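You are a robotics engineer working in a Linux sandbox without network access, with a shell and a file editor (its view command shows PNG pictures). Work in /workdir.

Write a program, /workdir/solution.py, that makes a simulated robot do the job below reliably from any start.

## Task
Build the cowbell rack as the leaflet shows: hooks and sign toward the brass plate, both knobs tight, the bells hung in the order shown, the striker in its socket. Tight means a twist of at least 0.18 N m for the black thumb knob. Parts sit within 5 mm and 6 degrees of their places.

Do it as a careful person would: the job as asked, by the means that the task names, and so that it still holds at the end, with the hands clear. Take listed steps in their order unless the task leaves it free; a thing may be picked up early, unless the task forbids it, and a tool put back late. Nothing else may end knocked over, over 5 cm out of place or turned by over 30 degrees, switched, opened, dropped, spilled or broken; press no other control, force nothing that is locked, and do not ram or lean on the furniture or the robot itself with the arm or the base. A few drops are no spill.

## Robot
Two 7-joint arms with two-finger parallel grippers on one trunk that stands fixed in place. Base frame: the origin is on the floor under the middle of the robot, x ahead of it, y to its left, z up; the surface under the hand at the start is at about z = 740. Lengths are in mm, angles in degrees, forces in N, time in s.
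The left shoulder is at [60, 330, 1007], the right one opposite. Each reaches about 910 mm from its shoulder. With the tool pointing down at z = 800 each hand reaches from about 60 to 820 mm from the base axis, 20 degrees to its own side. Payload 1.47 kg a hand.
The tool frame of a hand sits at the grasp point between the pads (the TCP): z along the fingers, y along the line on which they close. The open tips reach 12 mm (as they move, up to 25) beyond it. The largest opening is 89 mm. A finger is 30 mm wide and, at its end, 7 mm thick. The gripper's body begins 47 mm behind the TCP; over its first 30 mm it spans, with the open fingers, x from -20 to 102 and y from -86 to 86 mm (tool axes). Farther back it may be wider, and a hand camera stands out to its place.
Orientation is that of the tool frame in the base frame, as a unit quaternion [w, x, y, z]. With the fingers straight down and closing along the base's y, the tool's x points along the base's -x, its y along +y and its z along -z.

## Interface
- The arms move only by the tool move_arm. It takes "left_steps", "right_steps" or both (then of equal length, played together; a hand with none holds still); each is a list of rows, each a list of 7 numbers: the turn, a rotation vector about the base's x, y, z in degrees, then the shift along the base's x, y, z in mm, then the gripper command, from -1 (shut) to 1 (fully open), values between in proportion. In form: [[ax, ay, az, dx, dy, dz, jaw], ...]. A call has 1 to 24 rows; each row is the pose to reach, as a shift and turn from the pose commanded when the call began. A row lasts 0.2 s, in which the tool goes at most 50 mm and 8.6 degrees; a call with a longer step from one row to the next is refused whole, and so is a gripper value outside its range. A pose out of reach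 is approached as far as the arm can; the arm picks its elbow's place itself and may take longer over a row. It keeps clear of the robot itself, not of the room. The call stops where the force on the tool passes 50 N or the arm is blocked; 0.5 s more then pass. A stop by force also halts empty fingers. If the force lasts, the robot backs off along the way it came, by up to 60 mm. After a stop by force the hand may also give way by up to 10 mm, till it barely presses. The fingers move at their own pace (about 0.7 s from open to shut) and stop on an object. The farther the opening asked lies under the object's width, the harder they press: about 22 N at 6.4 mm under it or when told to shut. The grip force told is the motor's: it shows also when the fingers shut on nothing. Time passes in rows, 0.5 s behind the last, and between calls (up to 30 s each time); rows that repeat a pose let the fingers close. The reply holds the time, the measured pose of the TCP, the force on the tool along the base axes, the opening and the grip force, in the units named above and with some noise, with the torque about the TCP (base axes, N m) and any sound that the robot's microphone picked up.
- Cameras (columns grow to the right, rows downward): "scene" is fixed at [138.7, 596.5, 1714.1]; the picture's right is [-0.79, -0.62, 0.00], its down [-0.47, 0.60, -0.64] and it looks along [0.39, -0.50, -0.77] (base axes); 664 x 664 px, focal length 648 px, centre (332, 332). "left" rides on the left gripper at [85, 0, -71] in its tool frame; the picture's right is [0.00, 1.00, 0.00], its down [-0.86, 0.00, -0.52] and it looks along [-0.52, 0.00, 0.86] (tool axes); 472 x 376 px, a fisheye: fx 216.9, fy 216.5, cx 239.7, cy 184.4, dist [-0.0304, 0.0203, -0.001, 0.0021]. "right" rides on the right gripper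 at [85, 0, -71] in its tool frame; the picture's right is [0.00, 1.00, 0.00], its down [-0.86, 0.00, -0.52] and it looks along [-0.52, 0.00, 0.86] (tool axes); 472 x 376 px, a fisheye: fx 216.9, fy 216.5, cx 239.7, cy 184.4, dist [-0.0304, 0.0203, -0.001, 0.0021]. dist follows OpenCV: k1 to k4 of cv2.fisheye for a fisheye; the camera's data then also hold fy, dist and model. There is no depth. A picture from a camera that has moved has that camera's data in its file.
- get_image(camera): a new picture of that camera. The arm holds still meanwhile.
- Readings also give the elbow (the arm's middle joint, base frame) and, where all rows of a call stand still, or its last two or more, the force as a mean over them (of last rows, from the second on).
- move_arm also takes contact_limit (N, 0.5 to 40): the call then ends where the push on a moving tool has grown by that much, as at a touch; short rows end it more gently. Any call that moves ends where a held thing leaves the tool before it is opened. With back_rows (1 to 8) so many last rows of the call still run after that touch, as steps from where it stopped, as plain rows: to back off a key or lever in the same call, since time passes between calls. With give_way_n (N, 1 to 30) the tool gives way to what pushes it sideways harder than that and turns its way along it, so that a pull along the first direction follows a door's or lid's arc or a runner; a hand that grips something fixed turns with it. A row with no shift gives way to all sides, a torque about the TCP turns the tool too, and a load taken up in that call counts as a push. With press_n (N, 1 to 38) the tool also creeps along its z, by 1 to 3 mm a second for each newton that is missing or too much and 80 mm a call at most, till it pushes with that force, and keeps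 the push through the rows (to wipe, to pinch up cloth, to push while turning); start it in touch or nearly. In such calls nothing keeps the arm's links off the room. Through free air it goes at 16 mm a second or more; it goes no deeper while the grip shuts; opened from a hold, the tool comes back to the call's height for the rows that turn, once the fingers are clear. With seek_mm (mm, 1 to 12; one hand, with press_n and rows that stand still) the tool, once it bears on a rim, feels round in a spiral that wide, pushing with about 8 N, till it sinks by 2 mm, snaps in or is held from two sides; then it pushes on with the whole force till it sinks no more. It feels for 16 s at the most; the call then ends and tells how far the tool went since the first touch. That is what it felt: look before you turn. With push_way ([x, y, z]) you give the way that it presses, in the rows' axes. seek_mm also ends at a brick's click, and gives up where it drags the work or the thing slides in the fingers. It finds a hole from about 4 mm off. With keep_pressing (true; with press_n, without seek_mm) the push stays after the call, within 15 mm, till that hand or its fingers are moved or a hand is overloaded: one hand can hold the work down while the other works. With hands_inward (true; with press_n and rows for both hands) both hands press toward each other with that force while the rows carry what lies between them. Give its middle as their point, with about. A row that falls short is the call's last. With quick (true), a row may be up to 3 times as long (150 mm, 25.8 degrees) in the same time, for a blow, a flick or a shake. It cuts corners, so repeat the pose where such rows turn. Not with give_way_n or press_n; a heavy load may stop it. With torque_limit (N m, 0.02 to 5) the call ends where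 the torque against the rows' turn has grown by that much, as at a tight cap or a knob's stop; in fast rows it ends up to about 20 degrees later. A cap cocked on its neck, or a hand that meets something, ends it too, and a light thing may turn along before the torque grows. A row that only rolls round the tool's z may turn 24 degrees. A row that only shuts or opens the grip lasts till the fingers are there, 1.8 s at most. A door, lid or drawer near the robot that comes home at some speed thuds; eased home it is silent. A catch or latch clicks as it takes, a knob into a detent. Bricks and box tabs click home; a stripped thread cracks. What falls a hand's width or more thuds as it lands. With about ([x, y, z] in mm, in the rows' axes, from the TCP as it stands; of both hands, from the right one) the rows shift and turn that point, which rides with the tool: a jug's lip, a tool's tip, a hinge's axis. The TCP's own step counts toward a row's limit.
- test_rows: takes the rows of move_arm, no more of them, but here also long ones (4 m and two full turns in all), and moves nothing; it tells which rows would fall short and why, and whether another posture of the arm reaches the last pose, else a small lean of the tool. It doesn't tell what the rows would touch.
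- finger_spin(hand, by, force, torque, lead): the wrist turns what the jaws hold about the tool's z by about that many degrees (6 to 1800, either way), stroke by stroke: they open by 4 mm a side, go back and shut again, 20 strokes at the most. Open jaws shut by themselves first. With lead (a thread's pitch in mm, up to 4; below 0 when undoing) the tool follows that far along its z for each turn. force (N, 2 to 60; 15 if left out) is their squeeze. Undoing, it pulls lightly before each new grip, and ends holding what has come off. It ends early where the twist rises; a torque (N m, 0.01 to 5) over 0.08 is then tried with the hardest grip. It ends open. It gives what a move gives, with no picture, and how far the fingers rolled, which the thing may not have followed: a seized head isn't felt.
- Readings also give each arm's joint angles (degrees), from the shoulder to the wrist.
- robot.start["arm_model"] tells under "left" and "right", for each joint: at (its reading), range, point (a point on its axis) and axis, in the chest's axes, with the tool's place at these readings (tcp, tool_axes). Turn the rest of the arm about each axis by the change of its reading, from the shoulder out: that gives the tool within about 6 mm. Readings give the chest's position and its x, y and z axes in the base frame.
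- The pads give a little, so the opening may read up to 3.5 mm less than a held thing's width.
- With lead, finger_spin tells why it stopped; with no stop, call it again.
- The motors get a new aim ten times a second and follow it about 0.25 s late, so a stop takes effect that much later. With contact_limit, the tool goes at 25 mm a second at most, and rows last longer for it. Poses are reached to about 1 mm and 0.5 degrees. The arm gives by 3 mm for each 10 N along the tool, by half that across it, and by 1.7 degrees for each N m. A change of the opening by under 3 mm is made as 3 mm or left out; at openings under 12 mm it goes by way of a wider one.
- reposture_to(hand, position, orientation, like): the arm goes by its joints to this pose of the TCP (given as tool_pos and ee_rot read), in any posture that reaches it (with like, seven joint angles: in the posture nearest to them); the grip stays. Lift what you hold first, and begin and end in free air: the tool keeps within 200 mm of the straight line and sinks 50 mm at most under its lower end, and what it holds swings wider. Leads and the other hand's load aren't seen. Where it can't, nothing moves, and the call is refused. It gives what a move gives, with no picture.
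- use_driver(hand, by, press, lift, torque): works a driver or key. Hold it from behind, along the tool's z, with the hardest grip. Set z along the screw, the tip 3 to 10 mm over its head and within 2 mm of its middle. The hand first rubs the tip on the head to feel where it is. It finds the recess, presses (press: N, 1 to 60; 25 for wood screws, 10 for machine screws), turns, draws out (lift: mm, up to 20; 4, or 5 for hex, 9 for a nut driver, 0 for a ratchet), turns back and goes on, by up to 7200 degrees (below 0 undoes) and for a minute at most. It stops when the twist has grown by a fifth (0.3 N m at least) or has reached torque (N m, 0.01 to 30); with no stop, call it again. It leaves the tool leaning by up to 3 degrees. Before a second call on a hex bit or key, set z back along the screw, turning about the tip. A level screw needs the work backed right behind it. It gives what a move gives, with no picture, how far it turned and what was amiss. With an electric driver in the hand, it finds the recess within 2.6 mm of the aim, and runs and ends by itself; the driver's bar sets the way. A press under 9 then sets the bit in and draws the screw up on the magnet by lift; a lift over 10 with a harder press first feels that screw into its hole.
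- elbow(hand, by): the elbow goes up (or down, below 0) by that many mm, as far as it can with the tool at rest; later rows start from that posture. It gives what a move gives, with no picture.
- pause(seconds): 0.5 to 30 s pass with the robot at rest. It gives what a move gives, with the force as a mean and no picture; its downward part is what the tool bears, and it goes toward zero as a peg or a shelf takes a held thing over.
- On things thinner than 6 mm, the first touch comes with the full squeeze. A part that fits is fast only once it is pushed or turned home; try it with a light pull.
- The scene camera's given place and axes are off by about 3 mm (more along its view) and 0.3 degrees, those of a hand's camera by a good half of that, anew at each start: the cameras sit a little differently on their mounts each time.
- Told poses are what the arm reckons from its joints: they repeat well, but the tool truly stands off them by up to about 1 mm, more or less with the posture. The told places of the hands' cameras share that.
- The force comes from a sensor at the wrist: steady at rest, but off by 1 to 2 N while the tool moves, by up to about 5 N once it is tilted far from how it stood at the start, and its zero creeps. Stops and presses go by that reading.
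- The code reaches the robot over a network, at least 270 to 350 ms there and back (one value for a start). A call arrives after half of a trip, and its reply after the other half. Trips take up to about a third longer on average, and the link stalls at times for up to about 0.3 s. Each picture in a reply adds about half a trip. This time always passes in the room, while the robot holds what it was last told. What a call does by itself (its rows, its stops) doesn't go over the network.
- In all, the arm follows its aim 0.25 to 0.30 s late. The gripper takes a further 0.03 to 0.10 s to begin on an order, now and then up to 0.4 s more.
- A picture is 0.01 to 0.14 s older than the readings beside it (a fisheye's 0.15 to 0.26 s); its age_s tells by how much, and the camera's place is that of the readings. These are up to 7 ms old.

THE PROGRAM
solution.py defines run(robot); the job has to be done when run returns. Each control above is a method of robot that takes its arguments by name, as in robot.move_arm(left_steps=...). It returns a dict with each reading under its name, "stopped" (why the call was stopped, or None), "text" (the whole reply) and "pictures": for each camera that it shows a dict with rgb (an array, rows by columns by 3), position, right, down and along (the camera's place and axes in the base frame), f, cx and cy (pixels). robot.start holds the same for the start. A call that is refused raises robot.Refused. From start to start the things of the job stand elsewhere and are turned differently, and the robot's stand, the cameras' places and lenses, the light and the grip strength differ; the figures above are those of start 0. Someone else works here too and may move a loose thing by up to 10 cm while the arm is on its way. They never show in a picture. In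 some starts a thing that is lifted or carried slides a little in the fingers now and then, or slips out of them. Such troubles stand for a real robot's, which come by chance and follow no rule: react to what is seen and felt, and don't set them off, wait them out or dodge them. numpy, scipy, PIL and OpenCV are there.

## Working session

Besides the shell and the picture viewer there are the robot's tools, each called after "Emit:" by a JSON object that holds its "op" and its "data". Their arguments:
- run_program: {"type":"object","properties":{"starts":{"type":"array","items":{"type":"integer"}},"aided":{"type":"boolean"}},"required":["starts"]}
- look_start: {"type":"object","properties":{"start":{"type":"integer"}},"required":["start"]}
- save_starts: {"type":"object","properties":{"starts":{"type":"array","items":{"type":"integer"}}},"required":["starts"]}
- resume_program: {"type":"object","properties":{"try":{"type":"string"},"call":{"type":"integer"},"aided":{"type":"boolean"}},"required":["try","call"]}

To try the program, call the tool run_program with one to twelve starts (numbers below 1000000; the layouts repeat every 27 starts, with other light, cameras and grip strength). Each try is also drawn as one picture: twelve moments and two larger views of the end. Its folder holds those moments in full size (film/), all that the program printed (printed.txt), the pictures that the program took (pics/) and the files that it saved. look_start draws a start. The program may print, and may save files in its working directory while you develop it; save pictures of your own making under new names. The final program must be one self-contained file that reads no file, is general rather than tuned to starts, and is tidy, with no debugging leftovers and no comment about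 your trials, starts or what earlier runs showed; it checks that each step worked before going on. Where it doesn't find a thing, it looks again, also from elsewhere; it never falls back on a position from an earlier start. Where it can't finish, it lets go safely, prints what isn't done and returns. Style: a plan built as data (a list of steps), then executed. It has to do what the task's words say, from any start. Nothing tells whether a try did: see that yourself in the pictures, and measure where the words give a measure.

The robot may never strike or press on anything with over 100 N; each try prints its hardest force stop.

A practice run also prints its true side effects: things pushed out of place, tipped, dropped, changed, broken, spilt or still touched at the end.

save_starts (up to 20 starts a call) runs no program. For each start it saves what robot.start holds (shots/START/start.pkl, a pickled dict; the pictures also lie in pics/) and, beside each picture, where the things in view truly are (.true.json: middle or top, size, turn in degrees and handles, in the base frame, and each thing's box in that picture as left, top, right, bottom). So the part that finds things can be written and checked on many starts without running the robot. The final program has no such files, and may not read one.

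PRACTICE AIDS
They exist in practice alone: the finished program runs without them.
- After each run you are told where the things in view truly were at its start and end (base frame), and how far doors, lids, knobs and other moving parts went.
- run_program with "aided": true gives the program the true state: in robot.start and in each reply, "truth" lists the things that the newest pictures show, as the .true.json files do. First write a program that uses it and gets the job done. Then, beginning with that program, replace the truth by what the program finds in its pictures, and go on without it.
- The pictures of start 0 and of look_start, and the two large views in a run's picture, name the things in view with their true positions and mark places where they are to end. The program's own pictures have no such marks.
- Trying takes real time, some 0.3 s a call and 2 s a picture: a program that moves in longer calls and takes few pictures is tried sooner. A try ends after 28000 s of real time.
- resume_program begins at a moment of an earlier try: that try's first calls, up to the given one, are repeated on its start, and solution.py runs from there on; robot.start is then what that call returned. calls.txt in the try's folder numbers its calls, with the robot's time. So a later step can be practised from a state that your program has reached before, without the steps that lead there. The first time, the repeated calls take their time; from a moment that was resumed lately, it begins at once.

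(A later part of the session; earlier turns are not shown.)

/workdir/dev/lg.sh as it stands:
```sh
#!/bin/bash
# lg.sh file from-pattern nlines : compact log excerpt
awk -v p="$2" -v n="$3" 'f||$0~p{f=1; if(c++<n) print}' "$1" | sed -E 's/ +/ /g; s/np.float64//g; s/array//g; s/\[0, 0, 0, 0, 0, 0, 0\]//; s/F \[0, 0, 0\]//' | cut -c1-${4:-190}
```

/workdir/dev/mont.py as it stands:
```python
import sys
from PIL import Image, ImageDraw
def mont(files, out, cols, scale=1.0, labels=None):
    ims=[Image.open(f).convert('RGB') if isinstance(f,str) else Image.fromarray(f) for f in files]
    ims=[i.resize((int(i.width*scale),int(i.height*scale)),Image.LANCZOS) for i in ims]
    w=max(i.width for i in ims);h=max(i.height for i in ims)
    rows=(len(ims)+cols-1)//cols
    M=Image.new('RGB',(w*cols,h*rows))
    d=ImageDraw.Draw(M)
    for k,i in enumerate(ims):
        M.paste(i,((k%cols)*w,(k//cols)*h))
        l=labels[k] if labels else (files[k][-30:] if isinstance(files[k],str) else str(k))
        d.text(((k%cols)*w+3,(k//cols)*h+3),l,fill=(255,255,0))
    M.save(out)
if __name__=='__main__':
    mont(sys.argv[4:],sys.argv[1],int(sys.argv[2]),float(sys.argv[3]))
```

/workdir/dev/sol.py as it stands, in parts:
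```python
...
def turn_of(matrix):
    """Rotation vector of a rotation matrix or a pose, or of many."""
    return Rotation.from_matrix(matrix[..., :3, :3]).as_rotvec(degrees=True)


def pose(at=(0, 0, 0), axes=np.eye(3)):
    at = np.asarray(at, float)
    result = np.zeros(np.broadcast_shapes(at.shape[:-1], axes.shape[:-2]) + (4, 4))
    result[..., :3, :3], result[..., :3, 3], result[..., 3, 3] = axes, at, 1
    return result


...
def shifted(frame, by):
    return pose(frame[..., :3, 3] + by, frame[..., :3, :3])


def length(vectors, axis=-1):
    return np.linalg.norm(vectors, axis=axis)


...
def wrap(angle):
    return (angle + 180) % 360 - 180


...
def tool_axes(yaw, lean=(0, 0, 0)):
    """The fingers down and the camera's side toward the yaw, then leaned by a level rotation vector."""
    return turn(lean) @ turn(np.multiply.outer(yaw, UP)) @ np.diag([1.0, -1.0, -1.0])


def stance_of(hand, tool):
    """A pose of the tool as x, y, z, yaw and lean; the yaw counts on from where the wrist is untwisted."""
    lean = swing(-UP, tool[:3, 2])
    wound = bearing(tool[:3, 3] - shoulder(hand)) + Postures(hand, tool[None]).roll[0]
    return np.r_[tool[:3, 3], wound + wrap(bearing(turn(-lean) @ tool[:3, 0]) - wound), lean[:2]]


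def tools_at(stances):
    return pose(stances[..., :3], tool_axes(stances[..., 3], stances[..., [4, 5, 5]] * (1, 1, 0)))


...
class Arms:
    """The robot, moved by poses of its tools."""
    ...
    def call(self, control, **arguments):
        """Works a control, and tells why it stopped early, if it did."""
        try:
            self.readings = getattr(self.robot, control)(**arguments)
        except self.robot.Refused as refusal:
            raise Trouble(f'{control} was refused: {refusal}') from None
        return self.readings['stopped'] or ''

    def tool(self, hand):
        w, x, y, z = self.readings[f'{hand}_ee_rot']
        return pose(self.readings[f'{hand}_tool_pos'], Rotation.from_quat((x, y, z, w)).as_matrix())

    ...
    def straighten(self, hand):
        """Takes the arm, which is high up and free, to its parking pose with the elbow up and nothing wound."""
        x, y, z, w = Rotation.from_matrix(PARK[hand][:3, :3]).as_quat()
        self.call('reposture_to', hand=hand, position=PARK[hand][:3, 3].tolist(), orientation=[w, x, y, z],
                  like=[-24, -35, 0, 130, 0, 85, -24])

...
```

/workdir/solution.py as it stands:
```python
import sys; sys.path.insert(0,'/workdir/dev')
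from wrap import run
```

Emit:
{"op": "run_program", "data": {"starts": [6,2,0,3], "aided": true}}

```text
start 6: the program ran to its end; ended at 1121 s after 350 calls; force stops 0; side effects: none; picture: runs/016_start6/film.png
truly, at the start (base frame, mm): slate rack base middle [587.0, 128.0, 765.0], turned -88.0 degrees; oak post middle [489.0, 383.0, 840.0], turned -86.0 degrees; oak post middle [609.0, 392.0, 840.0], turned -86.0 degrees; hook beam middle [398.0, 55.0, 753.0], turned -87.0 degrees; supper sign middle [585.0, 496.0, 765.0], turned -40.0 degrees; red cowbell middle [533.0, -205.0, 782.0], turned -32.0 degrees; yellow cowbell middle [392.0, -189.0, 778.0], turned -137.0 degrees; green cowbell middle [434.0, -343.0, 776.0], turned -50.0 degrees; white cowbell middle [681.0, -175.0, 773.0], turned 97.0 degrees; bell striker middle [549.0, 388.0, 805.0], turned -86.0 degrees; black thumb knob middle [708.0, 124.0, 751.0], turned 129.0 degrees; black thumb knob middle [413.0, 419.0, 751.0], turned 22.0 degrees; wooden parts holder middle [549.0, 388.0, 760.0], turned 4.0 degrees; bell rack leaflet middle [862.0, 10.0, 873.0], turned -86.0 degrees
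truly, at the end (base frame, mm): slate rack base middle [587.0, 128.0, 765.0], turned -88.0 degrees; oak post middle [604.0, 296.0, 849.0], turned -89.0 degrees; oak post middle [614.0, -39.0, 849.0], turned -89.0 degrees; hook beam middle [587.0, 127.0, 923.0], turned -88.0 degrees; supper sign middle [608.0, 129.0, 953.0], turned -88.0 degrees; red cowbell middle [568.0, 238.0, 884.0], turned 92.0 degrees; yellow cowbell middle [572.0, 164.0, 887.0], turned -88.0 degrees; green cowbell middle [574.0, 90.0, 890.0], turned 92.0 degrees; white cowbell middle [576.0, 16.0, 892.0], turned 92.0 degrees; bell striker middle [548.0, -46.0, 813.0], turned 92.0 degrees; black thumb knob middle [603.0, 296.0, 939.0], turned 171.0 degrees; black thumb knob middle [613.0, -39.0, 939.0], turned -24.0 degrees; wooden parts holder middle [548.0, 388.0, 760.0], turned 4.0 degrees

start 2: the program ran to its end; ended at 546 s after 200 calls; force stops 0; side effects: none; picture: runs/016_start2/film.png
truly, at the start (base frame, mm): slate rack base middle [658.0, -39.0, 765.0], turned -81.0 degrees; oak post middle [549.0, 220.0, 840.0], turned -72.0 degrees; oak post middle [663.0, 257.0, 840.0], turned -72.0 degrees; hook beam middle [481.0, -172.0, 753.0], turned 97.0 degrees; supper sign middle [689.0, 317.0, 765.0], turned 1.0 degrees; red cowbell middle [557.0, -441.0, 782.0], turned 85.0 degrees; yellow cowbell middle [611.0, -350.0, 778.0], turned 55.0 degrees; green cowbell middle [833.0, -283.0, 776.0], turned -162.0 degrees; white cowbell middle [488.0, -425.0, 773.0], turned -111.0 degrees; bell striker middle [606.0, 238.0, 805.0], turned -72.0 degrees; black thumb knob middle [444.0, 103.0, 751.0], turned -145.0 degrees; black thumb knob middle [525.0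, 109.0, 751.0], turned 60.0 degrees
truly, at the end (base frame, mm): slate rack base middle [658.0, -39.0, 765.0], turned -81.0 degrees; oak post middle [655.0, 131.0, 848.0], turned -81.0 degrees; oak post middle [705.0, -202.0, 848.0], turned -171.0 degrees; hook beam middle [486.0, -150.0, 753.0], turned -90.0 degrees; supper sign middle [689.0, 317.0, 765.0], turned 1.0 degrees; red cowbell middle [557.0, -441.0, 782.0], turned 85.0 degrees; yellow cowbell middle [611.0, -350.0, 778.0], turned 55.0 degrees; green cowbell middle [833.0, -283.0, 776.0], turned -162.0 degrees; white cowbell middle [488.0, -425.0, 773.0], turned -111.0 degrees; bell striker middle [606.0, 238.0, 805.0], turned -72.0 degrees; black thumb knob middle [444.0, 103.0, 751.0], turned -145.0 degrees; black thumb knob middle [525.0, 109.0, 751.0], turned 60.0 degrees
Not done: beam, first knob, second knob, sign, red bell, yellow bell, green bell, white bell, striker - the base is not where it was

start 0: the program ran to its end; ended at 638 s after 184 calls; force stops 0; side effects: none; picture: runs/016_start0/film.png
truly, at the start (base frame, mm): slate rack base middle [676.0, 18.0, 765.0], turned -76.0 degrees; oak post middle [595.0, 310.0, 840.0], turned -76.0 degrees; oak post middle [712.0, 339.0, 840.0], turned -76.0 degrees; hook beam middle [503.0, 40.0, 753.0], turned -89.0 degrees; supper sign middle [653.0, 428.0, 765.0], turned 24.0 degrees; red cowbell middle [648.0, -310.0, 782.0], turned 14.0 degrees; yellow cowbell middle [547.0, -309.0, 778.0], turned 171.0 degrees; green cowbell middle [455.0, -298.0, 776.0], turned -166.0 degrees; white cowbell middle [757.0, -388.0, 773.0], turned -171.0 degrees; bell striker middle [653.0, 325.0, 805.0], turned -76.0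 degrees; black thumb knob middle [417.0, 69.0, 751.0], turned -105.0 degrees; black thumb knob middle [761.0, 484.0, 751.0], turned -4.0 degrees
truly, at the end (base frame, mm): slate rack base middle [653.0, 11.0, 765.0], turned -83.0 degrees; oak post middle [696.0, -153.0, 848.0], turned 7.0 degrees; oak post middle [656.0, 181.0, 848.0], turned -84.0 degrees; hook beam middle [655.0, 11.0, 923.0], turned -83.0 degrees; supper sign middle [653.0, 428.0, 765.0], turned 24.0 degrees; red cowbell middle [648.0, -310.0, 782.0], turned 14.0 degrees; yellow cowbell middle [547.0, -309.0, 778.0], turned 171.0 degrees; green cowbell middle [455.0, -298.0, 776.0], turned -166.0 degrees; white cowbell middle [757.0, -388.0, 773.0], turned -171.0 degrees; bell striker middle [653.0, 324.0, 805.0], turned -76.0 degrees; black thumb knob middle [656.0, 181.0, 939.0], turned -94.0 degrees; black thumb knob middle [761.0, 483.0, 751.0], turned -4.0 degrees
Not done: second knob, sign, red bell, yellow bell, green bell, white bell, striker - no hand can bring the second knob to its place

start 3: the program ran to its end; ended at 1685 s after 546 calls; force stops 0; side effects: none; picture: runs/016_start3/film.png
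truly, at the start (base frame, mm): slate rack base middle [671.0, -38.0, 765.0], turned 102.0 degrees; oak post middle [663.0, 237.0, 840.0], turned -96.0 degrees; oak post middle [782.0, 223.0, 840.0], turned -96.0 degrees; hook beam middle [474.0, -10.0, 753.0], turned -82.0 degrees; supper sign middle [540.0, 249.0, 765.0], turned -12.0 degrees; red cowbell middle [504.0, -405.0, 782.0], turned 44.0 degrees; yellow cowbell middle [664.0, -383.0, 778.0], turned -136.0 degrees; green cowbell middle [632.0, -528.0, 776.0], turned 100.0 degrees; white cowbell middle [540.0, -537.0, 773.0], turned -103.0 degrees; bell striker middle [722.0, 230.0, 805.0], turned -96.0 degrees; black thumb knob middle [480.0, 362.0, 751.0], turned -108.0 degrees; black thumb knob middle [414.0, 217.0, 751.0], turned -61.0 degrees; wooden parts holder middle [722.0, 230.0, 760.0], turned -6.0 degrees; bell rack leaflet middle [924.0, -141.0, 873.0], turned -85.0 degrees
truly, at the end (base frame, mm): slate rack base middle [643.0, -42.0, 765.0], turned 111.0 degrees; oak post middle [682.0, -207.0, 849.0], turned -70.0 degrees; oak post middle [562.0, 107.0, 849.0], turned -70.0 degrees; hook beam middle [644.0, -43.0, 923.0], turned 111.0 degrees; supper sign middle [623.0, -51.0, 953.0], turned 111.0 degrees; red cowbell middle [697.0, -142.0, 884.0], turned 111.0 degrees; yellow cowbell middle [672.0, -71.0, 887.0], turned -69.0 degrees; green cowbell middle [646.0, -2.0, 890.0], turned 111.0 degrees; white cowbell middle [619.0, 67.0, 892.0], turned -69.0 degrees; bell striker middle [621.0, 135.0, 813.0], turned 168.0 degrees; black thumb knob middle [563.0, 107.0, 939.0], turned -141.0 degrees; black thumb knob middle [682.0, -207.0, 939.0], turned -118.0 degrees
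```

View /workdir/runs/016_start6/film.png

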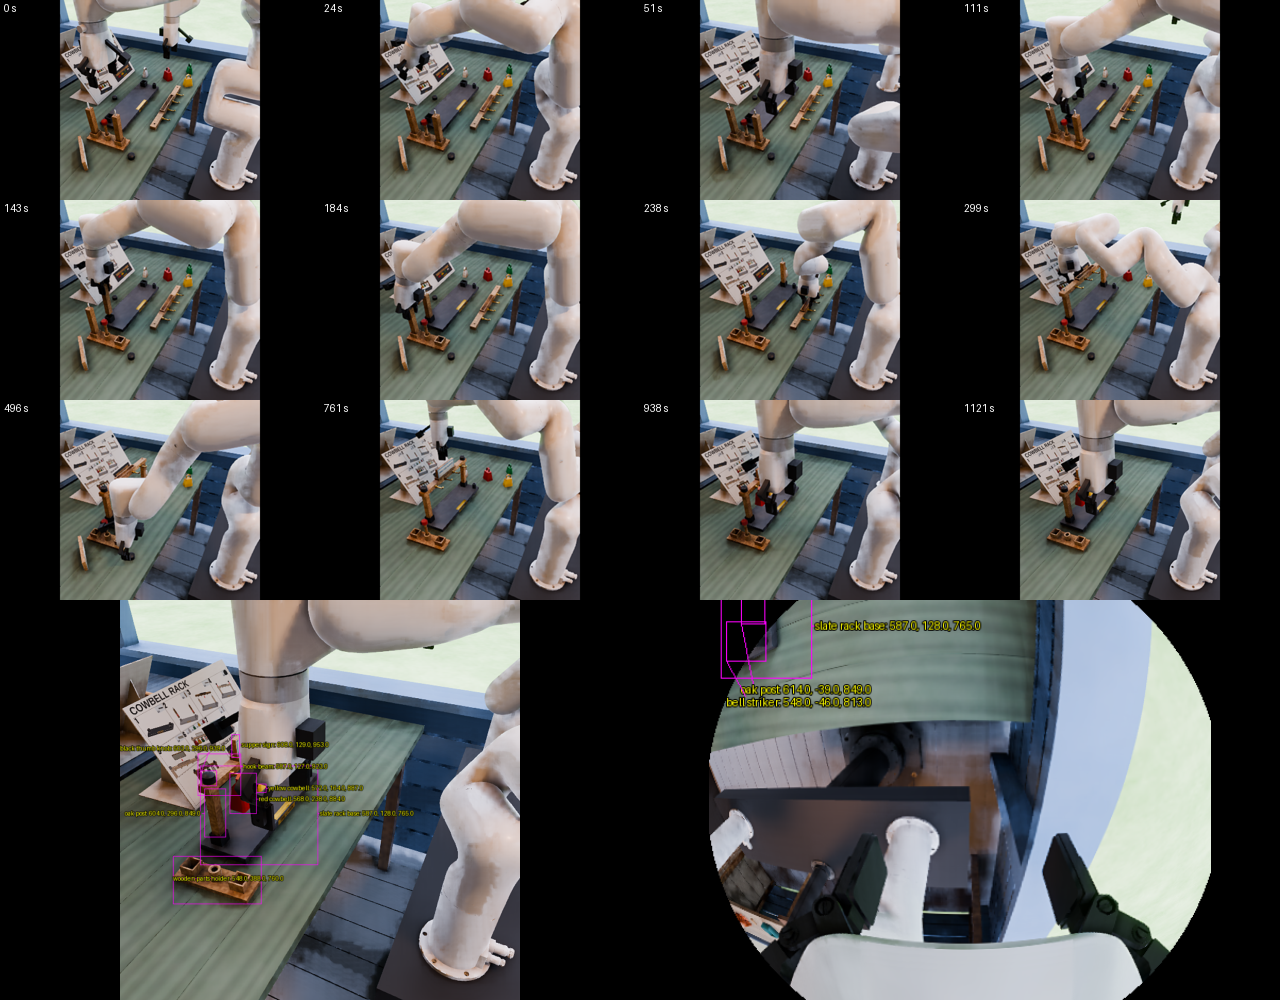

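```bash
cd /workdir; ls runs/016_start6 | head -5; dev/lg.sh runs/016_start6/log.txt "STEP first post" 200 175 | grep -v "plan" | sed 's/the force on the tool changed.*/TOUCH/' | head -90
```

```text
calls.txt
film
film.png
i061_first_post.jpg
i083_second_post.jpg
[28 310s] STEP first post
[29 390s] straighten left [-147.8, 48.6, 144.6, 130.1, -26.0, 92.6, 6.2]
[30 407s] reposture_to left {} [ 330. 449.8 1070.1] F [0.5, 0.0, -0.3] w 88.8 
[33 428s] track first post 1 0.78 [489.1 383.2 752. ] [0. 0. 4.3] moved [ 0.5 -0.3 -0. ] [-0. 0. -0.6] | truth d[-0.1 -0.2 -0.5] yaw -86.0 tilt 0
[35 453s] move_arm left {'contact_limit': 5} [489.6 383.4 889. ] F [0.2, 0.2, 0.2] w 40.5 
[38 472s] track first post 1 0.78 [486.6 384.1 798. ] [0.5 0.4 4.7] moved [-1.5 0.1 0.4] [0.3 0.2 0. ] | truth d[ 0.7 -0.3 0.5] yaw -85.0 tilt 0
[42 506s] track first post 1 0.78 [604.4 298.2 807.9] [0.2 0.2 1.5] moved [ 0. -0.2 0.5] [-0.1 0.1 -0. ] | truth d[0.3 0.1 0.6] yaw -88.0 tilt 0
[42 506s] track base 1 0.78 [586.2 127.9 739. ] [ -0. -0.1 -88.1] moved [-0.7 -0.7 -1. ] [-0.1 -0.1 0.3] | truth d[0.9 0. 1. ] yaw -88.0 tilt 0
[46 527s] track first post 1 0.78 [603.9 295.3 806.8] [-0.3 0. 2.1] moved [0.7 0. 0.3] [ 0. 0. -0.] | truth d[ 0.1 -0.8 -0.3] yaw -88.0 tilt 0
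[46 527s] track base 1 0.74 [586.6 128. 739.3] [ -0.1 0. -88.4] moved [ 0.4 -0. 0.3] [ 0.1 0.1 -0.2] | truth d[0.4 0. 0.7] yaw -88.0 tilt 0
[53 573s] move_arm left {'contact_limit': 6} [605.6 297.3 897.1] F [-0.1, -0.1, 0.0] w 21.9 stopped in row 16 (left hand): TOUCH
[56 585s] misfit first post 0.46 [-168. 23.1 21.2] [-0.3 -0.1 90.3]
[61 618s] misfit first post 0.16 [-168.4 23.3 20.4] [ 0.5 -0.3 89.9]
[61 618s] inspect first post True 0.78 | truth d[ 0.2 -1. 0. ] yaw -88.0 tilt 0
[61 618s] STEP second post
[65 645s] track second post 1 0.60 [608.1 392.5 752. ] [ 0. -0. 4.1] moved [-0.2 -0.6 0. ] [ 0. -0. 0.2] | truth d[ 0.9 -0.4 -0.5] yaw -86.0 tilt 0
[67 661s] move_arm left {'contact_limit': 5} [606.1 392.4 890.1] F [0.3, -0.3, -0.2] w 39.9 
[70 674s] track second post 1 0.76 [607.8 393.1 795.7] [0.2 0.1 4.4] moved [-0.2 0. -1.1] [ 0.1 -0.1 0. ] | truth d[ 1. -0.8 0.8] yaw -85.0 tilt 0
[73 705s] track second post 1 0.83 [613.6 -38.7 807.2] [0.1 0.4 1.6] moved [0.3 0.1 0.4] [0. 0. 0.] | truth d[-0.1 -0.2 0.3] yaw -88.0 tilt 0
[73 705s] track base 1 0.72 [587.3 128.7 739.7] [ -0.2 0.4 -88.2] moved [0.6 0.4 0.6] [0. 0.2 0.2] | truth d[-0.5 -0.6 0.3] yaw -88.0 tilt 0
[75 728s] move_arm left {'contact_limit': 6} [614. -39.2 898.2] F [0.4, -0.1, 0.0] w 21.9 stopped in row 15 (left hand): TOUCH
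[78 741s] misfit second post 0.14 [168.2 22.3 20.4] [ 0.1 0. 90.3]
[83 783s] misfit second post 0.12 [167.9 22.8 20.2] [ 0.1 -0.1 89.4]
[83 783s] inspect second post True 0.73 | truth d[-0.5 -0.6 0.2] yaw -88.0 tilt 0
[83 783s] STEP beam
[87 811s] track beam 1 0.70 [418.9 56.4 740. ] [ -0. 0. -86.9] moved [-0.2 -0.2 0. ] [-0. -0. -0.2] | truth d[ 0.5 -0.2 -0.5] yaw -87.0 tilt 0
[89 827s] move_arm left {'contact_limit': 5} [418.6 56.8 768.8] F [-0.2, 0.0, -0.1] w 46.5 
[92 845s] track beam 1 0.51 [418.4 56.6 770. ] [ 0.5 0.9 -87. ] moved [-0.4 -0.2 -0. ] [ 0.5 0. -0.1] | truth d[-0.1 -1.3 -0.6] yaw -87.0 tilt 1
[95 872s] track beam 1 0.62 [609.7 129.2 951.4] [ -0.2 -0.2 -88.7] moved [-0.2 0.1 0.2] [ 0.2 -0.1 -0.1] | truth d[ 0.8 -0.8 -0.9] yaw -89.0 tilt 1
[95 872s] track base 1 0.72 [586.5 128.5 739.5] [ -0.1 0.2 -88.7] moved [-0.4 -0.5 -0.1] [-0. -0. -0.2] | truth d[ 0.4 -0.5 0.5] yaw -88.0 tilt 0
[102 930s] move_arm left {'contact_limit': 6} [610.3 129.4 939.2] F [-0.1, -0.2, -0.1] w 27.9 stopped in row 14 (left hand): TOUCH
[105 944s] misfit beam 0.57 [ -0.6 22.5 171.4] [0.2 0.3 0.4]
[108 965s] misfit beam 0.15 [ -0.2 21.8 170.4] [ 0.3 -0.1 0.3]
[108 965s] inspect beam True 0.73 | truth d[ 0.4 -0.8 -0. ] yaw -88.0 tilt 0
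[108 965s] STEP first knob
[114 1014s] track first knob 1 0.66 [707.1 123.7 740. ] [ 0. 0. 136.4] moved [-0.4 -0.6 0. ] [-0. 0. 0.] | truth d[0.9 0.3 0. ] yaw 129.0 tilt 0
[116 1029s] move_arm left {'contact_limit': 5} [707.8 124.2 767.8] F [0.0, 0.1, -0.6] w 46.5 
[119 1046s] track first knob 1 0.67 [706.8 123.7 769.7] [ 0.7 -0.1 136.6] moved [ 0. -0.2 -0.4] [ 0.4 0.4 -0. ] | truth d[ 0.1 -0.7 0.3] yaw 129.0 tilt 0
[123 1084s] track first knob 1 0.81 [604.2 297.5 958.8] [ -0.1 -0.2 -178.2] moved [ 0.2 -0.1 0.1] [ 0. -0.1 0. ] | truth d[-0.3 -0.6 0.2] yaw 175.0 tilt 0
[123 1084s] track beam 1 0.78 [609.3 128.5 909.8] [ 0. 0.1 -88.2] moved [ 0.3 -1. 0.2] [0.2 0.2 0. ] | truth d[ 0.1 0.2 -0.3] yaw -88.0 tilt 0
[127 1120s] move_arm left {'contact_limit': 4} [603.6 296.3 961.6] F [-0.1, -0.4, -0.2] w 27.6 stopped in row 9 (left hand): TOUCH
[128 1404s] finger_spin left {'by': 1080, 'force': 20, 'torque': 0.25, 'lead': 1} [604. 298.5 958.9] F [0.3, -0.5, -0.3] w 42.0 {'fingers rolled': 1070.0, 'strokes': 7}
[129 1698s] finger_spin left {'by': 1080, 'force': 20, 'torque': 0.25, 'lead': 1} [605.8 296.2 956.6] F [0.3, -0.2, 0.4] w 42.0 {'fingers rolled': 890.0, 'strokes': 6}
[130 1860s] finger_spin left {'by': 1080, 'force': 20, 'torque': 0.25, 'lead': 1} [605.7 296.6 955.6] F [0.4, 0.2, 0.4] w 41.7 the twist at the wrist rose to the torque asked 
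[133 1874s] misfit first knob 0.54 [-168.2 2.1 17.9] [ -0.2 -0.5 -55.4]
[137 1911s] misfit first knob 0.23 [-168. 0.3 17.4] [ 0.3 0.4 -55.3]
[137 1911s] inspect first knob True 0.67 | truth d[ 0.3 -1.1 1. ] yaw 171.0 tilt 0
[137 1911s] STEP second knob
[141 1951s] track second knob 1 0.76 [413.5 419. 740. ] [ 0. 0. -165.2] moved [ 1.1 -1.2 -0. ] [ 0. -0. 0.] | truth d[-0.5 -0. -0. ] yaw 22.0 tilt 0
[143 1967s] move_arm left {'contact_limit': 5} [413.6 419.1 767.7] F [0.2, 0.3, 0.3] w 45.6 
[146 1986s] track second knob 1 0.73 [412.4 418.8 769. ] [ -1. 0.4 -164.9] moved [-0.9 -0.2 -0.9] [-0.2 0.7 0. ] | truth d[0.5 0.2 0. ] yaw 22.0 tilt 1
[149 2028s] track second knob 1 0.75 [613.9 -38.9 959.8] [ -0.1 0.2 151.8] moved [-0.4 0.1 0.3] [-0.1 -0.1 0. ] | truth d[ 0.1 -0.1 0.2] yaw -22.0 tilt 0
[149 2028s] track beam 1 0.76 [609.6 128.5 909.9] [ -0. -0.1 -88.2] moved [-0.2 -0.7 0.2] [-0. 0. 0.] | truth d[-0.1 0.2 -0.4] yaw -88.0 tilt 0
[153 2063s] move_arm left {'contact_limit': 4} [615.5 -39.3 961.8] F [-0.1, -0.2, 0.2] w 27.6 stopped in row 9 (left hand): TOUCH
[154 2371s] finger_spin left {'by': 1080, 'force': 20, 'torque': 0.25, 'lead': 1} [614.5 -37.8 958.8] F [0.3, 0.0, -0.2] w 41.7 {'fingers rolled': 1080.0, 'strokes': 7}
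[155 2716s] finger_spin left {'by': 1080, 'force': 20, 'torque': 0.25, 'lead': 1} [614. -36.5 957.9] F [-0.1, -0.5, -0.1] w 41.7 {'fingers rolled': 890.0, 'strokes': 6}
[156 2885s] finger_spin left {'by': 1080, 'force': 20, 'torque': 0.25, 'lead': 1} [612.6 -37.4 958.1] F [-0.3, -0.5, -0.3] w 41.7 the twist at the wrist rose to the torque ask
[159 2897s] misfit second knob 1.13 [165.3 -3. 19.9] [ 0.3 0.2 -129.5]
[162 2918s] inspect second knob False 0.27 | truth d[ 3.3 -2.2 -2. ] yaw -24.0 tilt 0
[166 2957s] misfit second knob 0.61 [167. -2.2 18.7] [ -0.2 -0.1 -129.7]
[166 2957s] inspect second knob True 0.55 | truth d[ 1.7 -1.1 -0.3] yaw -24.0 tilt 0
[166 2957s] STEP sign
[171 2996s] track sign 1 0.84 [583.9 496. 740. ] [ 0. -0. -40.] moved [ 0.1 -0.9 -0. ] [-0. -0. -0.1] | truth d[ 1.1 -0. 0. ] yaw -40.0 tilt 0
[173 3009s] move_arm left {'contact_limit': 5} [584.5 496.2 784. ] F [-0.4, 0.0, 0.5] w 30.3 
[176 3025s] track sign 1 0.51 [583.4 496.4 770.3] [ 0.5 0.8 -40. ] moved [-0.4 0. 0.4] [ 0.6 0.6 -0.1] | truth d[ 0.4 -0.1 -0.3] yaw -40.0 tilt 0
[180 3060s] track sign 1 0.36 [648.1 129.7 953.4] [ -0.6 -0.9 -88.1] moved [-0.3 -0.1 -0.2] [-0.8 -0.1 -0.1] | truth d[ 0. -1.1 -0.4] yaw -88.0 tilt 1
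[180 3060s] track beam 1 0.79 [609.2 129.3 910.2] [ 0.3 -0. -88.2] moved [-0.9 0.2 0.4] [ 0.2 -0.2 -0.1] | truth d[ 1.2 -0.6 -0.6] yaw -88.0 tilt 0
[185 3095s] move_arm left {'contact_limit': 6} [610.3 129.1 971.8] F [-0.9, 0.2, 4.5] w 12.0 
[188 3109s] misfit sign 0.19 [-0. 0.8 17.8] [ 0.1 -0.2 0.1]
[193 3138s] misfit sign 0.20 [-0.2 0.1 17.5] [0. 0.2 0.1]
[193 3138s] inspect sign True 0.63 | truth d[ 0.3 -0.2 0.6] yaw -88.0 tilt 0
[193 3138s] STEP red bell
[198 3172s] track red bell 1 0.80 [ 531.7 -204.5 740. ] [ 0. -0. 147.7] moved [-0.3 0.2 0. ] [ 0. -0. 0.2] | truth d[ 1.3 -0.4 0.5] yaw -32.0 tilt 0
[200 3184s] move_arm left {'contact_limit': 5} [ 533.5 -201.4 826. ] F [-0.2, 0.0, 0.5] w 45.3 
[203 3198s] track red bell 1 0.65 [ 531.2 -203.7 767.9] [ 0.6 0.7 147.8] moved [ 0.1 0.9 -2. ] [-0.7 0.7 0. ] | truth d[-0.7 -1.5 2.6] yaw -32.0 tilt 0
[208 3253s] track red bell 1 0.69 [528.8 238.6 857.3] [ -0.3 0.9 -88.1] moved [0.6 0.1 1.8] [0. 1.3 0. ] | truth d[ 0.6 -0.4 0.2] yaw 92.0 tilt 1
[208 3253s] track beam 1 0.71 [610.1 128.6 910.2] [ 0.4 -0.1 -88.2] moved [ 0.3 -0.6 0.3] [ 0.1 -0.1 0. ] | truth d[ 0.4 0.1 -0.6] yaw -88.0 tilt 0
[212 3272s] track red bell 1 0.67 [527.8 237.3 855.3] [ 0.6 -0.2 -88. ] moved [0.2 0.2 0. ] [ 0.1 -0.1 0. ] | truth d[ 0.6 -0.2 0.2] yaw 92.0 tilt 1
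[212 3273s] track beam 1 0.69 [609.9 128.4 910.6] [ 0.3 -0.6 -88.3] moved [-0.2 -0.1 0.3] [-0.4 -0.3 -0.1] | truth d[ 0.6 0.2 -0.9] yaw -88.0 tilt 0
[216 3301s] move_arm left {'contact_limit': 3} [567. 239.2 941.5] F [-0.2, 0.1, -0.4] w 26.7 
[217 3308s] move_arm left {'contact_limit': 3} [565.2 237.8 928.9] F [0.2, 0.1, -0.4] w 26.7 
[220 3319s] misfit red bell 0.21 [-110.6 -37.6 -67.3] [0.2 0.1 0.2]
[224 3346s] misfit red bell 0.28 [-111.4 -38.3 -67.3] [-0.4 0.2 -0.1]
[224 3346s] inspect red bell True 0.67 | truth d[ 0.1 -0.5 0.7] yaw 92.0 tilt 0
[224 3346s] STEP yellow bell
[227 3364s] track yellow bell 1 0.71 [ 391.1 -188.3 740. ] [ -0. 0. -137.2] moved [0.4 0.1 0. ] [ 0. 0. -0.9] | truth d[ 0.9 -0.7 -0.3] yaw -137.0 tilt 0
[229 3373s] move_arm left {'contact_limit': 5} [ 390.8 -188.6 819.3] F [-0.7, 0.4, 0.6] w 45.3 
[232 3385s] track yellow bell 1 0.81 [ 390.9 -187.7 769.4] [ 0.6 -0.4 -137.3] moved [-0.5 0.6 -0.7] [-0.2 -0.5 0. ] | truth d[ 0.5 -1.4 1.3] yaw -137.0 tilt 1
[235 3404s] track yellow bell 1 0.74 [530.7 162.7 860.3] [ 0.4 -0.6 -88.5] moved [ 0.4 0.1 -0.2] [0.1 0.1 0. ] | truth d[0.7 0.2 1.4] yaw -88.0 tilt 0
[235 3404s] track beam 1 0.64 [610.4 128.6 910.4] [ 0.5 -0.8 -88.3] moved [0.7 0.1 0.5] [-0. -0.1 0.1] | truth d[-0.7 -0. -0.6] yaw -88.0 tilt 0
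```

```bash
cd /workdir && sed -i "s/| cut -c1/| sed -E 's\/stopped in row .*force on the tool changed.*\/TOUCH\/; s\/ [0-9]+s\\\\]\/]\/; s\/contact_limit\/cl\/; s\/move_arm\/mv\/' | cut -c1/" dev/lg.sh && cat dev/lg.sh && dev/lg.sh runs/016_start2/log.txt "STEP beam" 46 170; echo; dev/lg.sh runs/016_start0/log.txt "STEP second knob" 4; head -40 runs/016_start6/calls.txt | tail -12 | cut -c1-200
```

```text
#!/bin/bash
# lg.sh file from-pattern nlines : compact log excerpt
awk -v p="$2" -v n="$3" 'f||$0~p{f=1; if(c++<n) print}' "$1" | sed -E 's/ +/ /g; s/np.float64//g; s/array//g; s/\[0, 0, 0, 0, 0, 0, 0\]//; s/F \[0, 0, 0\]//' | sed -E 's/stopped in row .*force on the tool changed.*/TOUCH/; s/ [0-9]+s\]/]/; s/contact_limit/cl/; s/move_arm/mv/' | cut -c1-${4:-190}
[118] STEP beam
[118] plan beam right pinch (0, 0, 10) from [ 458.2 -171.3 768.2 96.6 -9.9 -1.1] to [678.7 -40.6 938. -81.6 9.9 1.5] 
[124] track beam 1 0.59 [ 460.2 -174.6 740. ] [ 0. -0. 96.6] moved [ 1.6 -0.2 0. ] [ 0. 0. -0.1] | truth d[-0.5 0.2 -0.5] yaw 97.0 tilt 0
[126] mv right {'cl': 5} [ 458.6 -171.6 768. ] F [-0.2, 0.5, 0.0] w 45.5 
[129] track beam 1 0.55 [ 461.1 -174.6 770.1] [ 0.8 -0.3 96.6] moved [ 0.2 -0.4 0.4] [ 0.6 0.1 -0.2] | truth d[ 0.5 0.3 -0.5] yaw 97.0 tilt 0
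[129] plan beam held right pinch (0, 0, 10) from [ 460.7 -171.2 797.9 96.8 -9.9 -0.9] to [678.9 -41. 937.5 -81.4 10.5 1.6] 
[133] track beam 1 0.43 [678.3 -37.8 950.6] [ 0.1 0.1 -81.6] moved [-0.1 -0.2 -0.9] [-0.1 -0.1 -0. ] | truth d[-0.1 -1.1 0.9] yaw -81.0 tilt 1
[133] track base 1 0.52 [654.4 -38.5 739.6] [ 0.6 -0.1 -82. ] moved [-2.5 1.5 -0. ] [ 0. -0. -0.1] | truth d[ 3.7 -0.3 0.4] yaw -81.0 tilt 0
[137] track beam 1 0.43 [675.4 -36.4 951.5] [ -0.1 -0.5 -82.1] moved [ 0. -0.2 0.2] [ 0.2 0. -0. ] | truth d[-0.1 -0.7 0.1] yaw -82.0 tilt 0
[137] track base 1 0.52 [654.8 -38.3 739.5] [ 0.6 -0.1 -82. ] moved [ 0.3 0.2 -0.1] [ 0. -0. 0.] | truth d[ 3.4 -0.6 0.5] yaw -81.0 tilt 0
[144] mv right {'cl': 6} [677.2 -38.8 964.9] F [0.1, 0.1, -0.2] w 28.1 TOUCH
[145] mv right {'press_n': 10, 'seek_mm': 4, 'push_way': [0, 0, -1]} [675.8 -39.2 964.7] F [0.6, -0.1, 6.0] w 28.1 {'the right tool went since the first touch': [-1.3, -0
[146] TROUBLE the right arm fell short [(([676.1, -39.6, 973.7]), [20.6, 45.9, 2.1, 50.2, 9.1, 82.1, 101.6], 28.1)]
[146] plan beam held right pinch (0, 0, 10) from [676.1 -39.6 973.7 -80.6 10.5 2.1] to [676.5 -39. 938.1 -81.4 10.3 1.6] 
[148] track beam 1 0.43 [675.3 -34.9 952.3] [ 0. -0.1 -81.4] moved [-0.1 0.1 0. ] [ 0.1 -0.1 -0.1] | truth d[ 0.9 -0.9 0.3] yaw -81.0 tilt 0
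[148] track base 1 0.52 [654.3 -38.3 739.4] [ 0.7 -0.1 -82. ] moved [-0.5 -0. -0.1] [-0. -0. -0.] | truth d[ 3.9 -0.6 0.6] yaw -81.0 tilt 0
[155] mv right {'cl': 6} [676.4 -39.1 965. ] F [-0.1, -0.1, -0.2] w 28.1 TOUCH
[156] mv right {'press_n': 10, 'seek_mm': 4, 'push_way': [0, 0, -1]} [675.4 -40.1 964.8] F [0.1, 0.0, 5.6] w 28.1 {'the right tool went since the first touch': [-0.9, -0.
[157] TROUBLE the right arm fell short [(([674.7, -39. , 973.7]), [21.0, 45.7, 1.6, 50.4, 9.2, 82.1, 101.8], 28.1)]
[157] plan beam held right pinch (0, 0, 10) from [674.7 -39. 973.7 -80.9 10.2 2.1] to [675.9 -39.1 937.9 -81.4 10.2 1.7] 
[159] track beam 1 0.44 [675. -36.3 951.2] [ -0.3 -0.5 -81.1] moved [ 0. 0. -0.1] [-0.2 -0.1 0.1] | truth d[ 0.2 -1.5 0.3] yaw -81.0 tilt 0
[159] track base 1 0.50 [653.8 -38.2 739.2] [ 0.7 -0.2 -81.7] moved [-0.5 0.1 -0.2] [ 0. -0.1 0.3] | truth d[ 4.4 -0.6 0.8] yaw -81.0 tilt 0
[166] mv right {'cl': 6} [675.4 -38.7 964.6] F [-0.4, -0.3, -0.9] w 28.1 TOUCH
[167] mv right {'press_n': 10, 'seek_mm': 4, 'push_way': [0, 0, -1]} [674.2 -39.3 964.5] F [0.4, -0.4, 6.5] w 28.1 {'the right tool went since the first touch': [-1.3, -0
[168] TROUBLE the right arm fell short [(([674.6, -39.3, 974. ]), [21.2, 45.3, 1.2, 51.1, 9.3, 81.6, 101.6], 28.1)]
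[168] plan beam held right pinch (0, 0, 10) from [674.6 -39.3 974. -80.7 10.1 1.8] to [675.3 -39. 937.8 -81.1 10.4 1.8] 
[170] track beam 1 0.43 [674.3 -35. 952.1] [ -0.3 0.1 -81. ] moved [-0. 0. 0.7] [-0.2 -0.1 -0. ] | truth d[ 0.8 -0.7 0.3] yaw -81.0 tilt 0
[170] track base 1 0.40 [654.4 -38.1 739.2] [ 0.7 -0.2 -82.1] moved [ 0.5 0.1 -0. ] [-0. -0. -0.4] | truth d[ 3.9 -0.7 0.8] yaw -81.0 tilt 0
[170] TROUBLE the base is not where it was [(([675.4, -38.3, 979.7]), [21.1, 46.5, 1.4, 48.1, 9.5, 83.7, 101.8], 28.1)]
[170] plan beam held right pinch (0, 0, 10) from [675.4 -38.3 979.7 -80.7 10.4 2.3] to [675.4 -39.1 937.1 -81.1 10.6 2. ] 
[172] track beam 1 0.43 [674.6 -35.8 950.9] [ 0.2 0.2 -81.5] moved [ 0.1 0. -0.2] [0.1 0. 0. ] | truth d[ 0.6 -0.9 0.6] yaw -81.0 tilt 0
[172] track base 1 0.45 [653.6 -38.2 739. ] [ 0.8 -0.2 -81.7] moved [-0.2 0. -0.2] [ 0. -0.1 -0.1] | truth d[ 4.7 -0.7 1. ] yaw -81.0 tilt 0
[172] TROUBLE the base is not where it was [(([675.4, -39.4, 978.7]), [20.9, 45.5, 1.4, 50.2, 9.9, 82.2, 101.9], 28.1)]
[172] plan beam held right pinch (0, 0, 10) from [675.4 -39.4 978.7 -81.2 10.8 2. ] to [675.3 -39.1 937.2 -81.1 10.5 1.9] 
[174] track beam 1 0.42 [674.7 -35.9 951.7] [ 0.2 -0.3 -81.6] moved [ 0.1 -0. 0.3] [-0.1 0. 0. ] | truth d[ 0.6 -1. -0.1] yaw -81.0 tilt 0
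[174] track base 1 0.52 [653.8 -38. 739.1] [ 0.8 -0.2 -81.9] moved [-0.1 0.2 -0.1] [ 0. -0.1 -0.2] | truth d[ 4.5 -0.8 0.9] yaw -81.0 tilt 0
[179] mv right {'cl': 6} [675.2 -39.4 964.6] F [0.3, 0.1, -0.1] w 28.1 TOUCH
[180] mv right {'press_n': 10, 'seek_mm': 4, 'push_way': [0, 0, -1]} [675.4 -38.5 964.8] F [0.2, -0.5, 6.7] w 28.1 {'the right tool went since the first touch': [-0.4, 0.
[181] TROUBLE the right arm fell short [(([673.2, -39.7, 972. ]), [21.3, 44.8, 0.9, 52.2, 9.7, 81.2, 101.4], 28.1)]
[181] plan beam held right pinch (0, 0, 10) from [673.2 -39.7 972. -80.9 10.2 2. ] to [675. -39. 936.8 -81.3 10.6 1.9] 
[183] track beam 1 0.44 [674.6 -35. 951.3] [ 0. 0.3 -81.1] moved [-0. 0.1 -0.8] [-0. -0.1 -0. ] | truth d[ 0.6 -1.6 0.2] yaw -81.0 tilt 0
[183] track base 1 0.42 [654.6 -38.4 739.1] [ 0.8 -0.2 -82.1] moved [ 0.9 -0.4 -0. ] [-0. -0. -0.3] | truth d[ 3.6 -0.4 0.9] yaw -81.0 tilt 0
[183] TROUBLE the base is not where it was [(([675.5, -38.6, 979.5]), [20.9, 46.0, 1.2, 49.2, 10.2, 83.0, 101.5], 28.1)]
[183] plan beam held right pinch (0, 0, 10) from [675.5 -38.6 979.5 -80.8 10.8 2.3] to [675. -39.1 937.6 -81.3 10.6 2. ] 
[185] track beam 1 0.42 [673.8 -36. 950.7] [ -0. -0.6 -81.6] moved [-0.1 -0.1 -0.5] [-0.4 -0.2 0.1] | truth d[ 0.5 -1. 0.9] yaw -81.0 tilt 0
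[185] track base 1 0.41 [654.5 -38.5 739.1] [ 0.8 -0.2 -82. ] moved [ 0.7 -0.5 -0. ] [ 0. -0. -0.1] | truth d[ 3.8 -0.4 0.9] yaw -81.0 tilt 0

[167] STEP second knob
[167] plan second knob left pinch (0, 0, 9) from [764.7 484.7 768.4 16.5 2.8 -9.6] to [ 471. 98.4 768.4 -105. -9.7 2.6] RELAY
[172] track second knob 1 0.74 [760.8 483.1 740. ] [ -0. -0. -163.5] moved [-0.4 -0.5 0. ] [-0. 0. 0.] | truth d[ 0.2 0.9 -0. ] yaw -4.0 tilt 0
[174] mv left {'cl': 5} [764.5 484.8 768.6] F [-0.6, -0.2, -0.3] w 46.3 
29 103.6 s move_arm
30 107.9 s reposture_to
31 110.8 s move_arm
32 112.6 s move_arm
33 113.0 s get_image
34 114.7 s move_arm
35 120.0 s move_arm
36 121.6 s move_arm
37 123.3 s move_arm
38 123.6 s get_image
39 125.8 s move_arm
40 128.2 s move_arm
```

```bash
cd /workdir && grep -E "TROUBLE|STEP|FIND|RELAY|straighten|stroke|ASIDE|inspect.*False|thud|click" runs/016_start3/log.txt | sed -E 's/ +/ /g; s/array//g' | cut -c1-200; grep -E "straighten|TROUBLE|FIND|False" runs/016_start{6,0}/log.txt | cut -c1-150 | head -20
```

```text
[1 5s] straighten left [40.4, -8.9, -11.7, 112.7, -1.7, 76.0, -150.7]
[3 23s] straighten right [-55.4, 36.1, 91.2, 92.9, -36.2, 88.4, -142.6]
[28 312s] FIND beam
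[29 378s] straighten left [-147.7, 48.7, 144.4, 130.1, -26.1, 92.6, 5.9]
[63 680s] straighten right [-147.7, 48.8, 144.5, 130.1, -26.1, 92.4, 6.0]
[71 751s] stroke left [648.1 129.9 790. 12.1 0. -0. ] [-60.1 -14.4]
[81 862s] FIND base
[87 909s] stroke left [700.5 129.4 770. 15. 0. -0. ] [-41.7 -11.9]
[95 986s] TROUBLE the left arm fell short [(([667.7, 122.1, 772.3]), [1.2, 49.4, 24.6, 81.4, -23.7, 53.9, 47.7], 0.0)]
[95 986s] FIND base
[96 994s] TROUBLE the left arm fell short [(([660.4, 37.1, 928.3]), [-1.1, 31.2, 30.9, 92.4, -11.6, 41.9, 70.4], 0.0)]
[102 1037s] STEP first post
[127 1229s] STEP second post
[135 1299s] TROUBLE a part slipped out of the left hand [(([779.3, 223.9, 935.2]), [1.7, 50.6, 13.9, 51.2, -11.7, 69.2, 5.0], 5.8)]
[135 1299s] FIND second post
[137 1327s] TROUBLE the left arm fell short [(([733.1, 161. , 939.3]), [-3.6, 33.9, 24.8, 84.4, -25.8, 46.4, -50.4], 5.8)]
[138 1351s] TROUBLE the left arm fell short [(([758.8, 246.6, 968.5]), [9.7, 42.9, 5.1, 59.2, -23.6, 70.7, 13.9], 5.8)]
[177 1714s] straighten left [-149.3, 48.3, 145.3, 130.5, -25.3, 91.7, 4.9]
[181 1752s] STEP beam
[211 2085s] TROUBLE the right arm fell short [(([623.6, -51.8, 974.4]), [15.7, 33.7, 16.7, 70.3, -10.9, 77.8, 102.3], 28.2)]
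[231 2215s] STEP first knob
[248 2682s] finger_spin right {'by': 1080, 'force': 20, 'torque': 0.25, 'lead': 1} [ 682.2 -207.9 959.4] F [0.2, 0.1, 0.8] w 41.9 {'fingers rolled': 1050.0, 'strokes': 7}
[249 2951s] finger_spin right {'by': 1080, 'force': 20, 'torque': 0.25, 'lead': 1} [ 683.5 -209. 958.3] F [0.1, -0.1, 0.8] w 41.6 {'fingers rolled': 910.0, 'strokes': 6}
[250 3098s] finger_spin right {'by': 1080, 'force': 20, 'torque': 0.25, 'lead': 1} [ 681.9 -208.7 958.2] F [0.0, 0.1, 0.5] w 41.6 the twist at the wrist rose to the torque asked for {'fingers rolled':
[257 3136s] inspect first knob False 0.33 | truth d[ 1.2 1.6 -3.1] yaw -119.0 tilt 0
[261 3174s] STEP second knob
[279 3549s] finger_spin left {'by': 1080, 'force': 20, 'torque': 0.25, 'lead': 1} [562.6 105.8 958.4] F [0.2, 0.0, -0.3] w 41.6 {'fingers rolled': 1080.0, 'strokes': 7}
[280 3791s] finger_spin left {'by': 1080, 'force': 20, 'torque': 0.25, 'lead': 1} [562.1 106. 956. ] F [0.3, -0.2, -0.3] w 41.6 {'fingers rolled': 890.0, 'strokes': 6}
[281 3915s] finger_spin left {'by': 1080, 'force': 20, 'torque': 0.25, 'lead': 1} [562.8 105.7 955.9] F [0.1, -0.3, -0.3] w 41.6 the twist at the wrist rose to the torque asked for {'fingers rolled': 
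[288 3956s] inspect second knob False 0.51 | truth d[ 1.5 0.5 -0.5] yaw -141.0 tilt 0
[290 3969s] STEP sign
[318 4173s] inspect sign False 0.45 | truth d[0.6 1.1 0.1] yaw 111.0 tilt 0
[321 4196s] STEP red bell
[348 4425s] STEP yellow bell
[377 4619s] STEP green bell
[404 4827s] STEP white bell
[404 4828s] plan white bell right pinch (0, 0, 50.7) from [ 540.9 -537.2 809.2 -13.4 -0. -0. ] to [477. -93. 809.2 -30. 0. 0. ] RELAY
[415 4909s] plan white bell held right pinch (0, 0, 50.7) from [ 539. -536.3 838.5 -13.1 -0.1 -0.2] to [477.5 -93.4 809.1 -30. -0.2 -0.2] RELAY
[454 5216s] STEP striker
[480 5537s] TROUBLE the left arm fell short [(([628.6, 143.4, 898.4]), [-15.0, 34.4, 37.6, 89.4, -9.5, 63.0, -92.2], 23.7)]
[498 5801s] TROUBLE the left arm fell short [(([626.6, 147.2, 894.7]), [-13.4, 31.2, 35.6, 93.8, -11.8, 58.7, -88.6], 40.6)]
[505 5860s] inspect striker False 0.38 | truth d[-2.2 -0. -2.2] yaw 168.0 tilt 0
[505 5860s] STEP review
[511 5911s] inspect red bell False 0.43 | truth d[ 9.2 2.8 -0.1] yaw 111.0 tilt 0
[511 5911s] STEP red bell
[518 5970s] inspect red bell False 0.51 | truth d[ 9.2 2.8 -0.1] yaw 111.0 tilt 0
runs/016_start6/log.txt:[1 5s]  straighten left [-88.1, -20.7, 68.6, 106.3, 19.5, 82.1, 156.4]
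runs/016_start6/log.txt:[3 27s]  straighten right [27.1, 0.5, 7.1, 102.7, -0.1, 76.8, -145.8]
runs/016_start6/log.txt:[29 390s]  straighten left [-147.8, 48.6, 144.6, 130.1, -26.0, 92.6, 6.2]
runs/016_start6/log.txt:[162 2918s]   inspect second knob False 0.27 | truth d[ 3.3 -2.2 -2. ] yaw -24.0 tilt 0
runs/016_start6/log.txt:[251 3506s]  straighten right [-145.9, 49.8, 143.6, 129.8, -26.8, 93.3, 7.0]
runs/016_start6/log.txt:[342 4097s]   inspect sign False 0.37 | truth d[-2.1 -1.2  0.6] yaw -88.0 tilt 1
runs/016_start0/log.txt:[1 5s]  straighten left [-53.9, -15.4, 7.9, 115.7, 2.1, 79.6, 133.4]
runs/016_start0/log.txt:[3 25s]  straighten right [83.3, -18.9, -49.6, 115.0, -14.5, 78.1, -141.6]
runs/016_start0/log.txt:[28 364s]  straighten right [-147.1, 49.0, 144.1, 129.9, -26.2, 92.9, 6.1]
runs/016_start0/log.txt:[37 475s] TROUBLE the right arm fell short [(array([ 718.7, -143.6,  836.8]), [3.2, 40.7, 16.0, 87.2, -15.7, 39.0, 11.0], 0.0)
runs/016_start0/log.txt:[37 475s]  FIND base
runs/016_start0/log.txt:[46 570s]  straighten left [-147.5, 49.5, 144.4, 130.4, -26.3, 92.4, 6.0]
runs/016_start0/log.txt:[177 2385s] TROUBLE no hand can bring the second knob to its place [(array([764.5, 484.1, 798. ]), [-8.2, 54.6, -6.4, 66.1, 5.
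runs/016_start0/log.txt:[177 2387s] TROUBLE no hand can bring the second knob to its place [(array([764.5, 484.1, 798. ]), [-8.2, 54.6, -6.4, 66.1, 5.
runs/016_start0/log.txt:[177 2389s] TROUBLE no hand can bring the second knob to its place [(array([764.5, 484.1, 798. ]), [-8.2, 54.6, -6.4, 66.1, 5.
runs/016_start0/log.txt:[177 2391s] TROUBLE no hand can bring the second knob to its place [(array([764.5, 484.1, 798. ]), [-8.2, 54.6, -6.4, 66.1, 5.
runs/016_start0/log.txt:[177 2393s] TROUBLE no hand can bring the second knob to its place [(array([764.5, 484.1, 798. ]), [-8.2, 54.6, -6.4, 66.1, 5.
runs/016_start0/log.txt:[177 2395s] TROUBLE no hand can bring the second knob to its place [(array([764.5, 484.1, 798. ]), [-8.2, 54.6, -6.4, 66.1, 5.
runs/016_start0/log.txt:[177 2397s] TROUBLE no hand can bring the second knob to its place [(array([764.5, 484.1, 798. ]), [-8.2, 54.6, -6.4, 66.1, 5.
runs/016_start0/log.txt:[177 2399s] TROUBLE no hand can bring the second knob to its place [(array([764.5, 484.1, 798. ]), [-8.2, 54.6, -6.4, 66.1, 5.
```

```bash
cd /workdir
cat > dev/x_servo.py <<'E'
from sol import *
np.set_printoptions(suppress=True,precision=2,linewidth=200)
def run(robot):
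    A=Arms(robot);h='left';f=open('log.txt','w');A.straighten(h);C=[A.tool(h)]
    def rep(tag):
        T=A.tool(h);print(tag.ljust(16),'t',A.readings['t'],'meas-cmd',T[:3,3]-C[0][:3,3],turn_of(T[:3,:3]@C[0][:3,:3].T),'cmd',C[0][:3,3],A.readings['stopped'] or '',file=f,flush=True)
    def go(goal,tag,n=None,rest=2,**o):
        s=stance_of(h,C[0]);d=stance_of(h,goal)-s;d[3]=wrap(d[3]);n=n or 1+int(max(length(d[:3])/28,(abs(d[3])+length(d[4:]))/5))
        sh=(1-np.cos(np.arange(1,n+1)*np.pi/n))/2 if not o else np.arange(1,n+1)/n;T=tools_at(s+np.r_[sh,[1]*rest][:,None]*d)
        A.call('move_arm',left_steps=np.c_[turn_of(T[:,:3,:3]@C[0][:3,:3].T),T[:,:3,3]-C[0][:3,3],np.ones(len(T))].tolist(),**o);C[0]=goal;rep(tag)
    def wait(s): A.call('pause',seconds=s);rep('pause')
    for P in (pose((610,130,990),tool_axes(-88)),pose((690,250,980),tool_axes(0,(0,-15,0)))):
        go(P,'long',rest=0);wait(.5);wait(1)
        for d in ((.5,0,0),(.5,0,0),(1,0,0),(-1,0,0),(-1,0,0),(0,1,0),(0,-1,0),(0,0,-1)): go(shifted(C[0],d),f'step{d}',rest=1)
        go(shifted(C[0],(0,0,-30)),'feel',8,contact_limit=6);wait(.5)
        go(shifted(C[0],(0,0,30)),'up');go(shifted(C[0],(0,0,-15)),'down15',4,contact_limit=6);go(shifted(C[0],(0,0,-15)),'down15',4,contact_limit=6)
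        go(shifted(C[0],(0,0,30)),'up',rest=0);go(shifted(C[0],(-40,0,0)),'x-40',rest=0);go(shifted(C[0],(0,40,0)),'y40',rest=1);go(shifted(C[0],(40,-40,0)),'back',rest=4)
    print(A.readings['text'],file=f)
E
echo -e "import sys; sys.path.insert(0,'/workdir/dev')\nfrom x_servo import run" > solution.py; python dev/mont.py v/m.png 2 1 runs/016_start2/o133_base.jpg runs/016_start2/o133_beam.jpg runs/016_start6/o180_sign.jpg runs/016_start6/o176_sign.jpg
```

```text
(no output)
```

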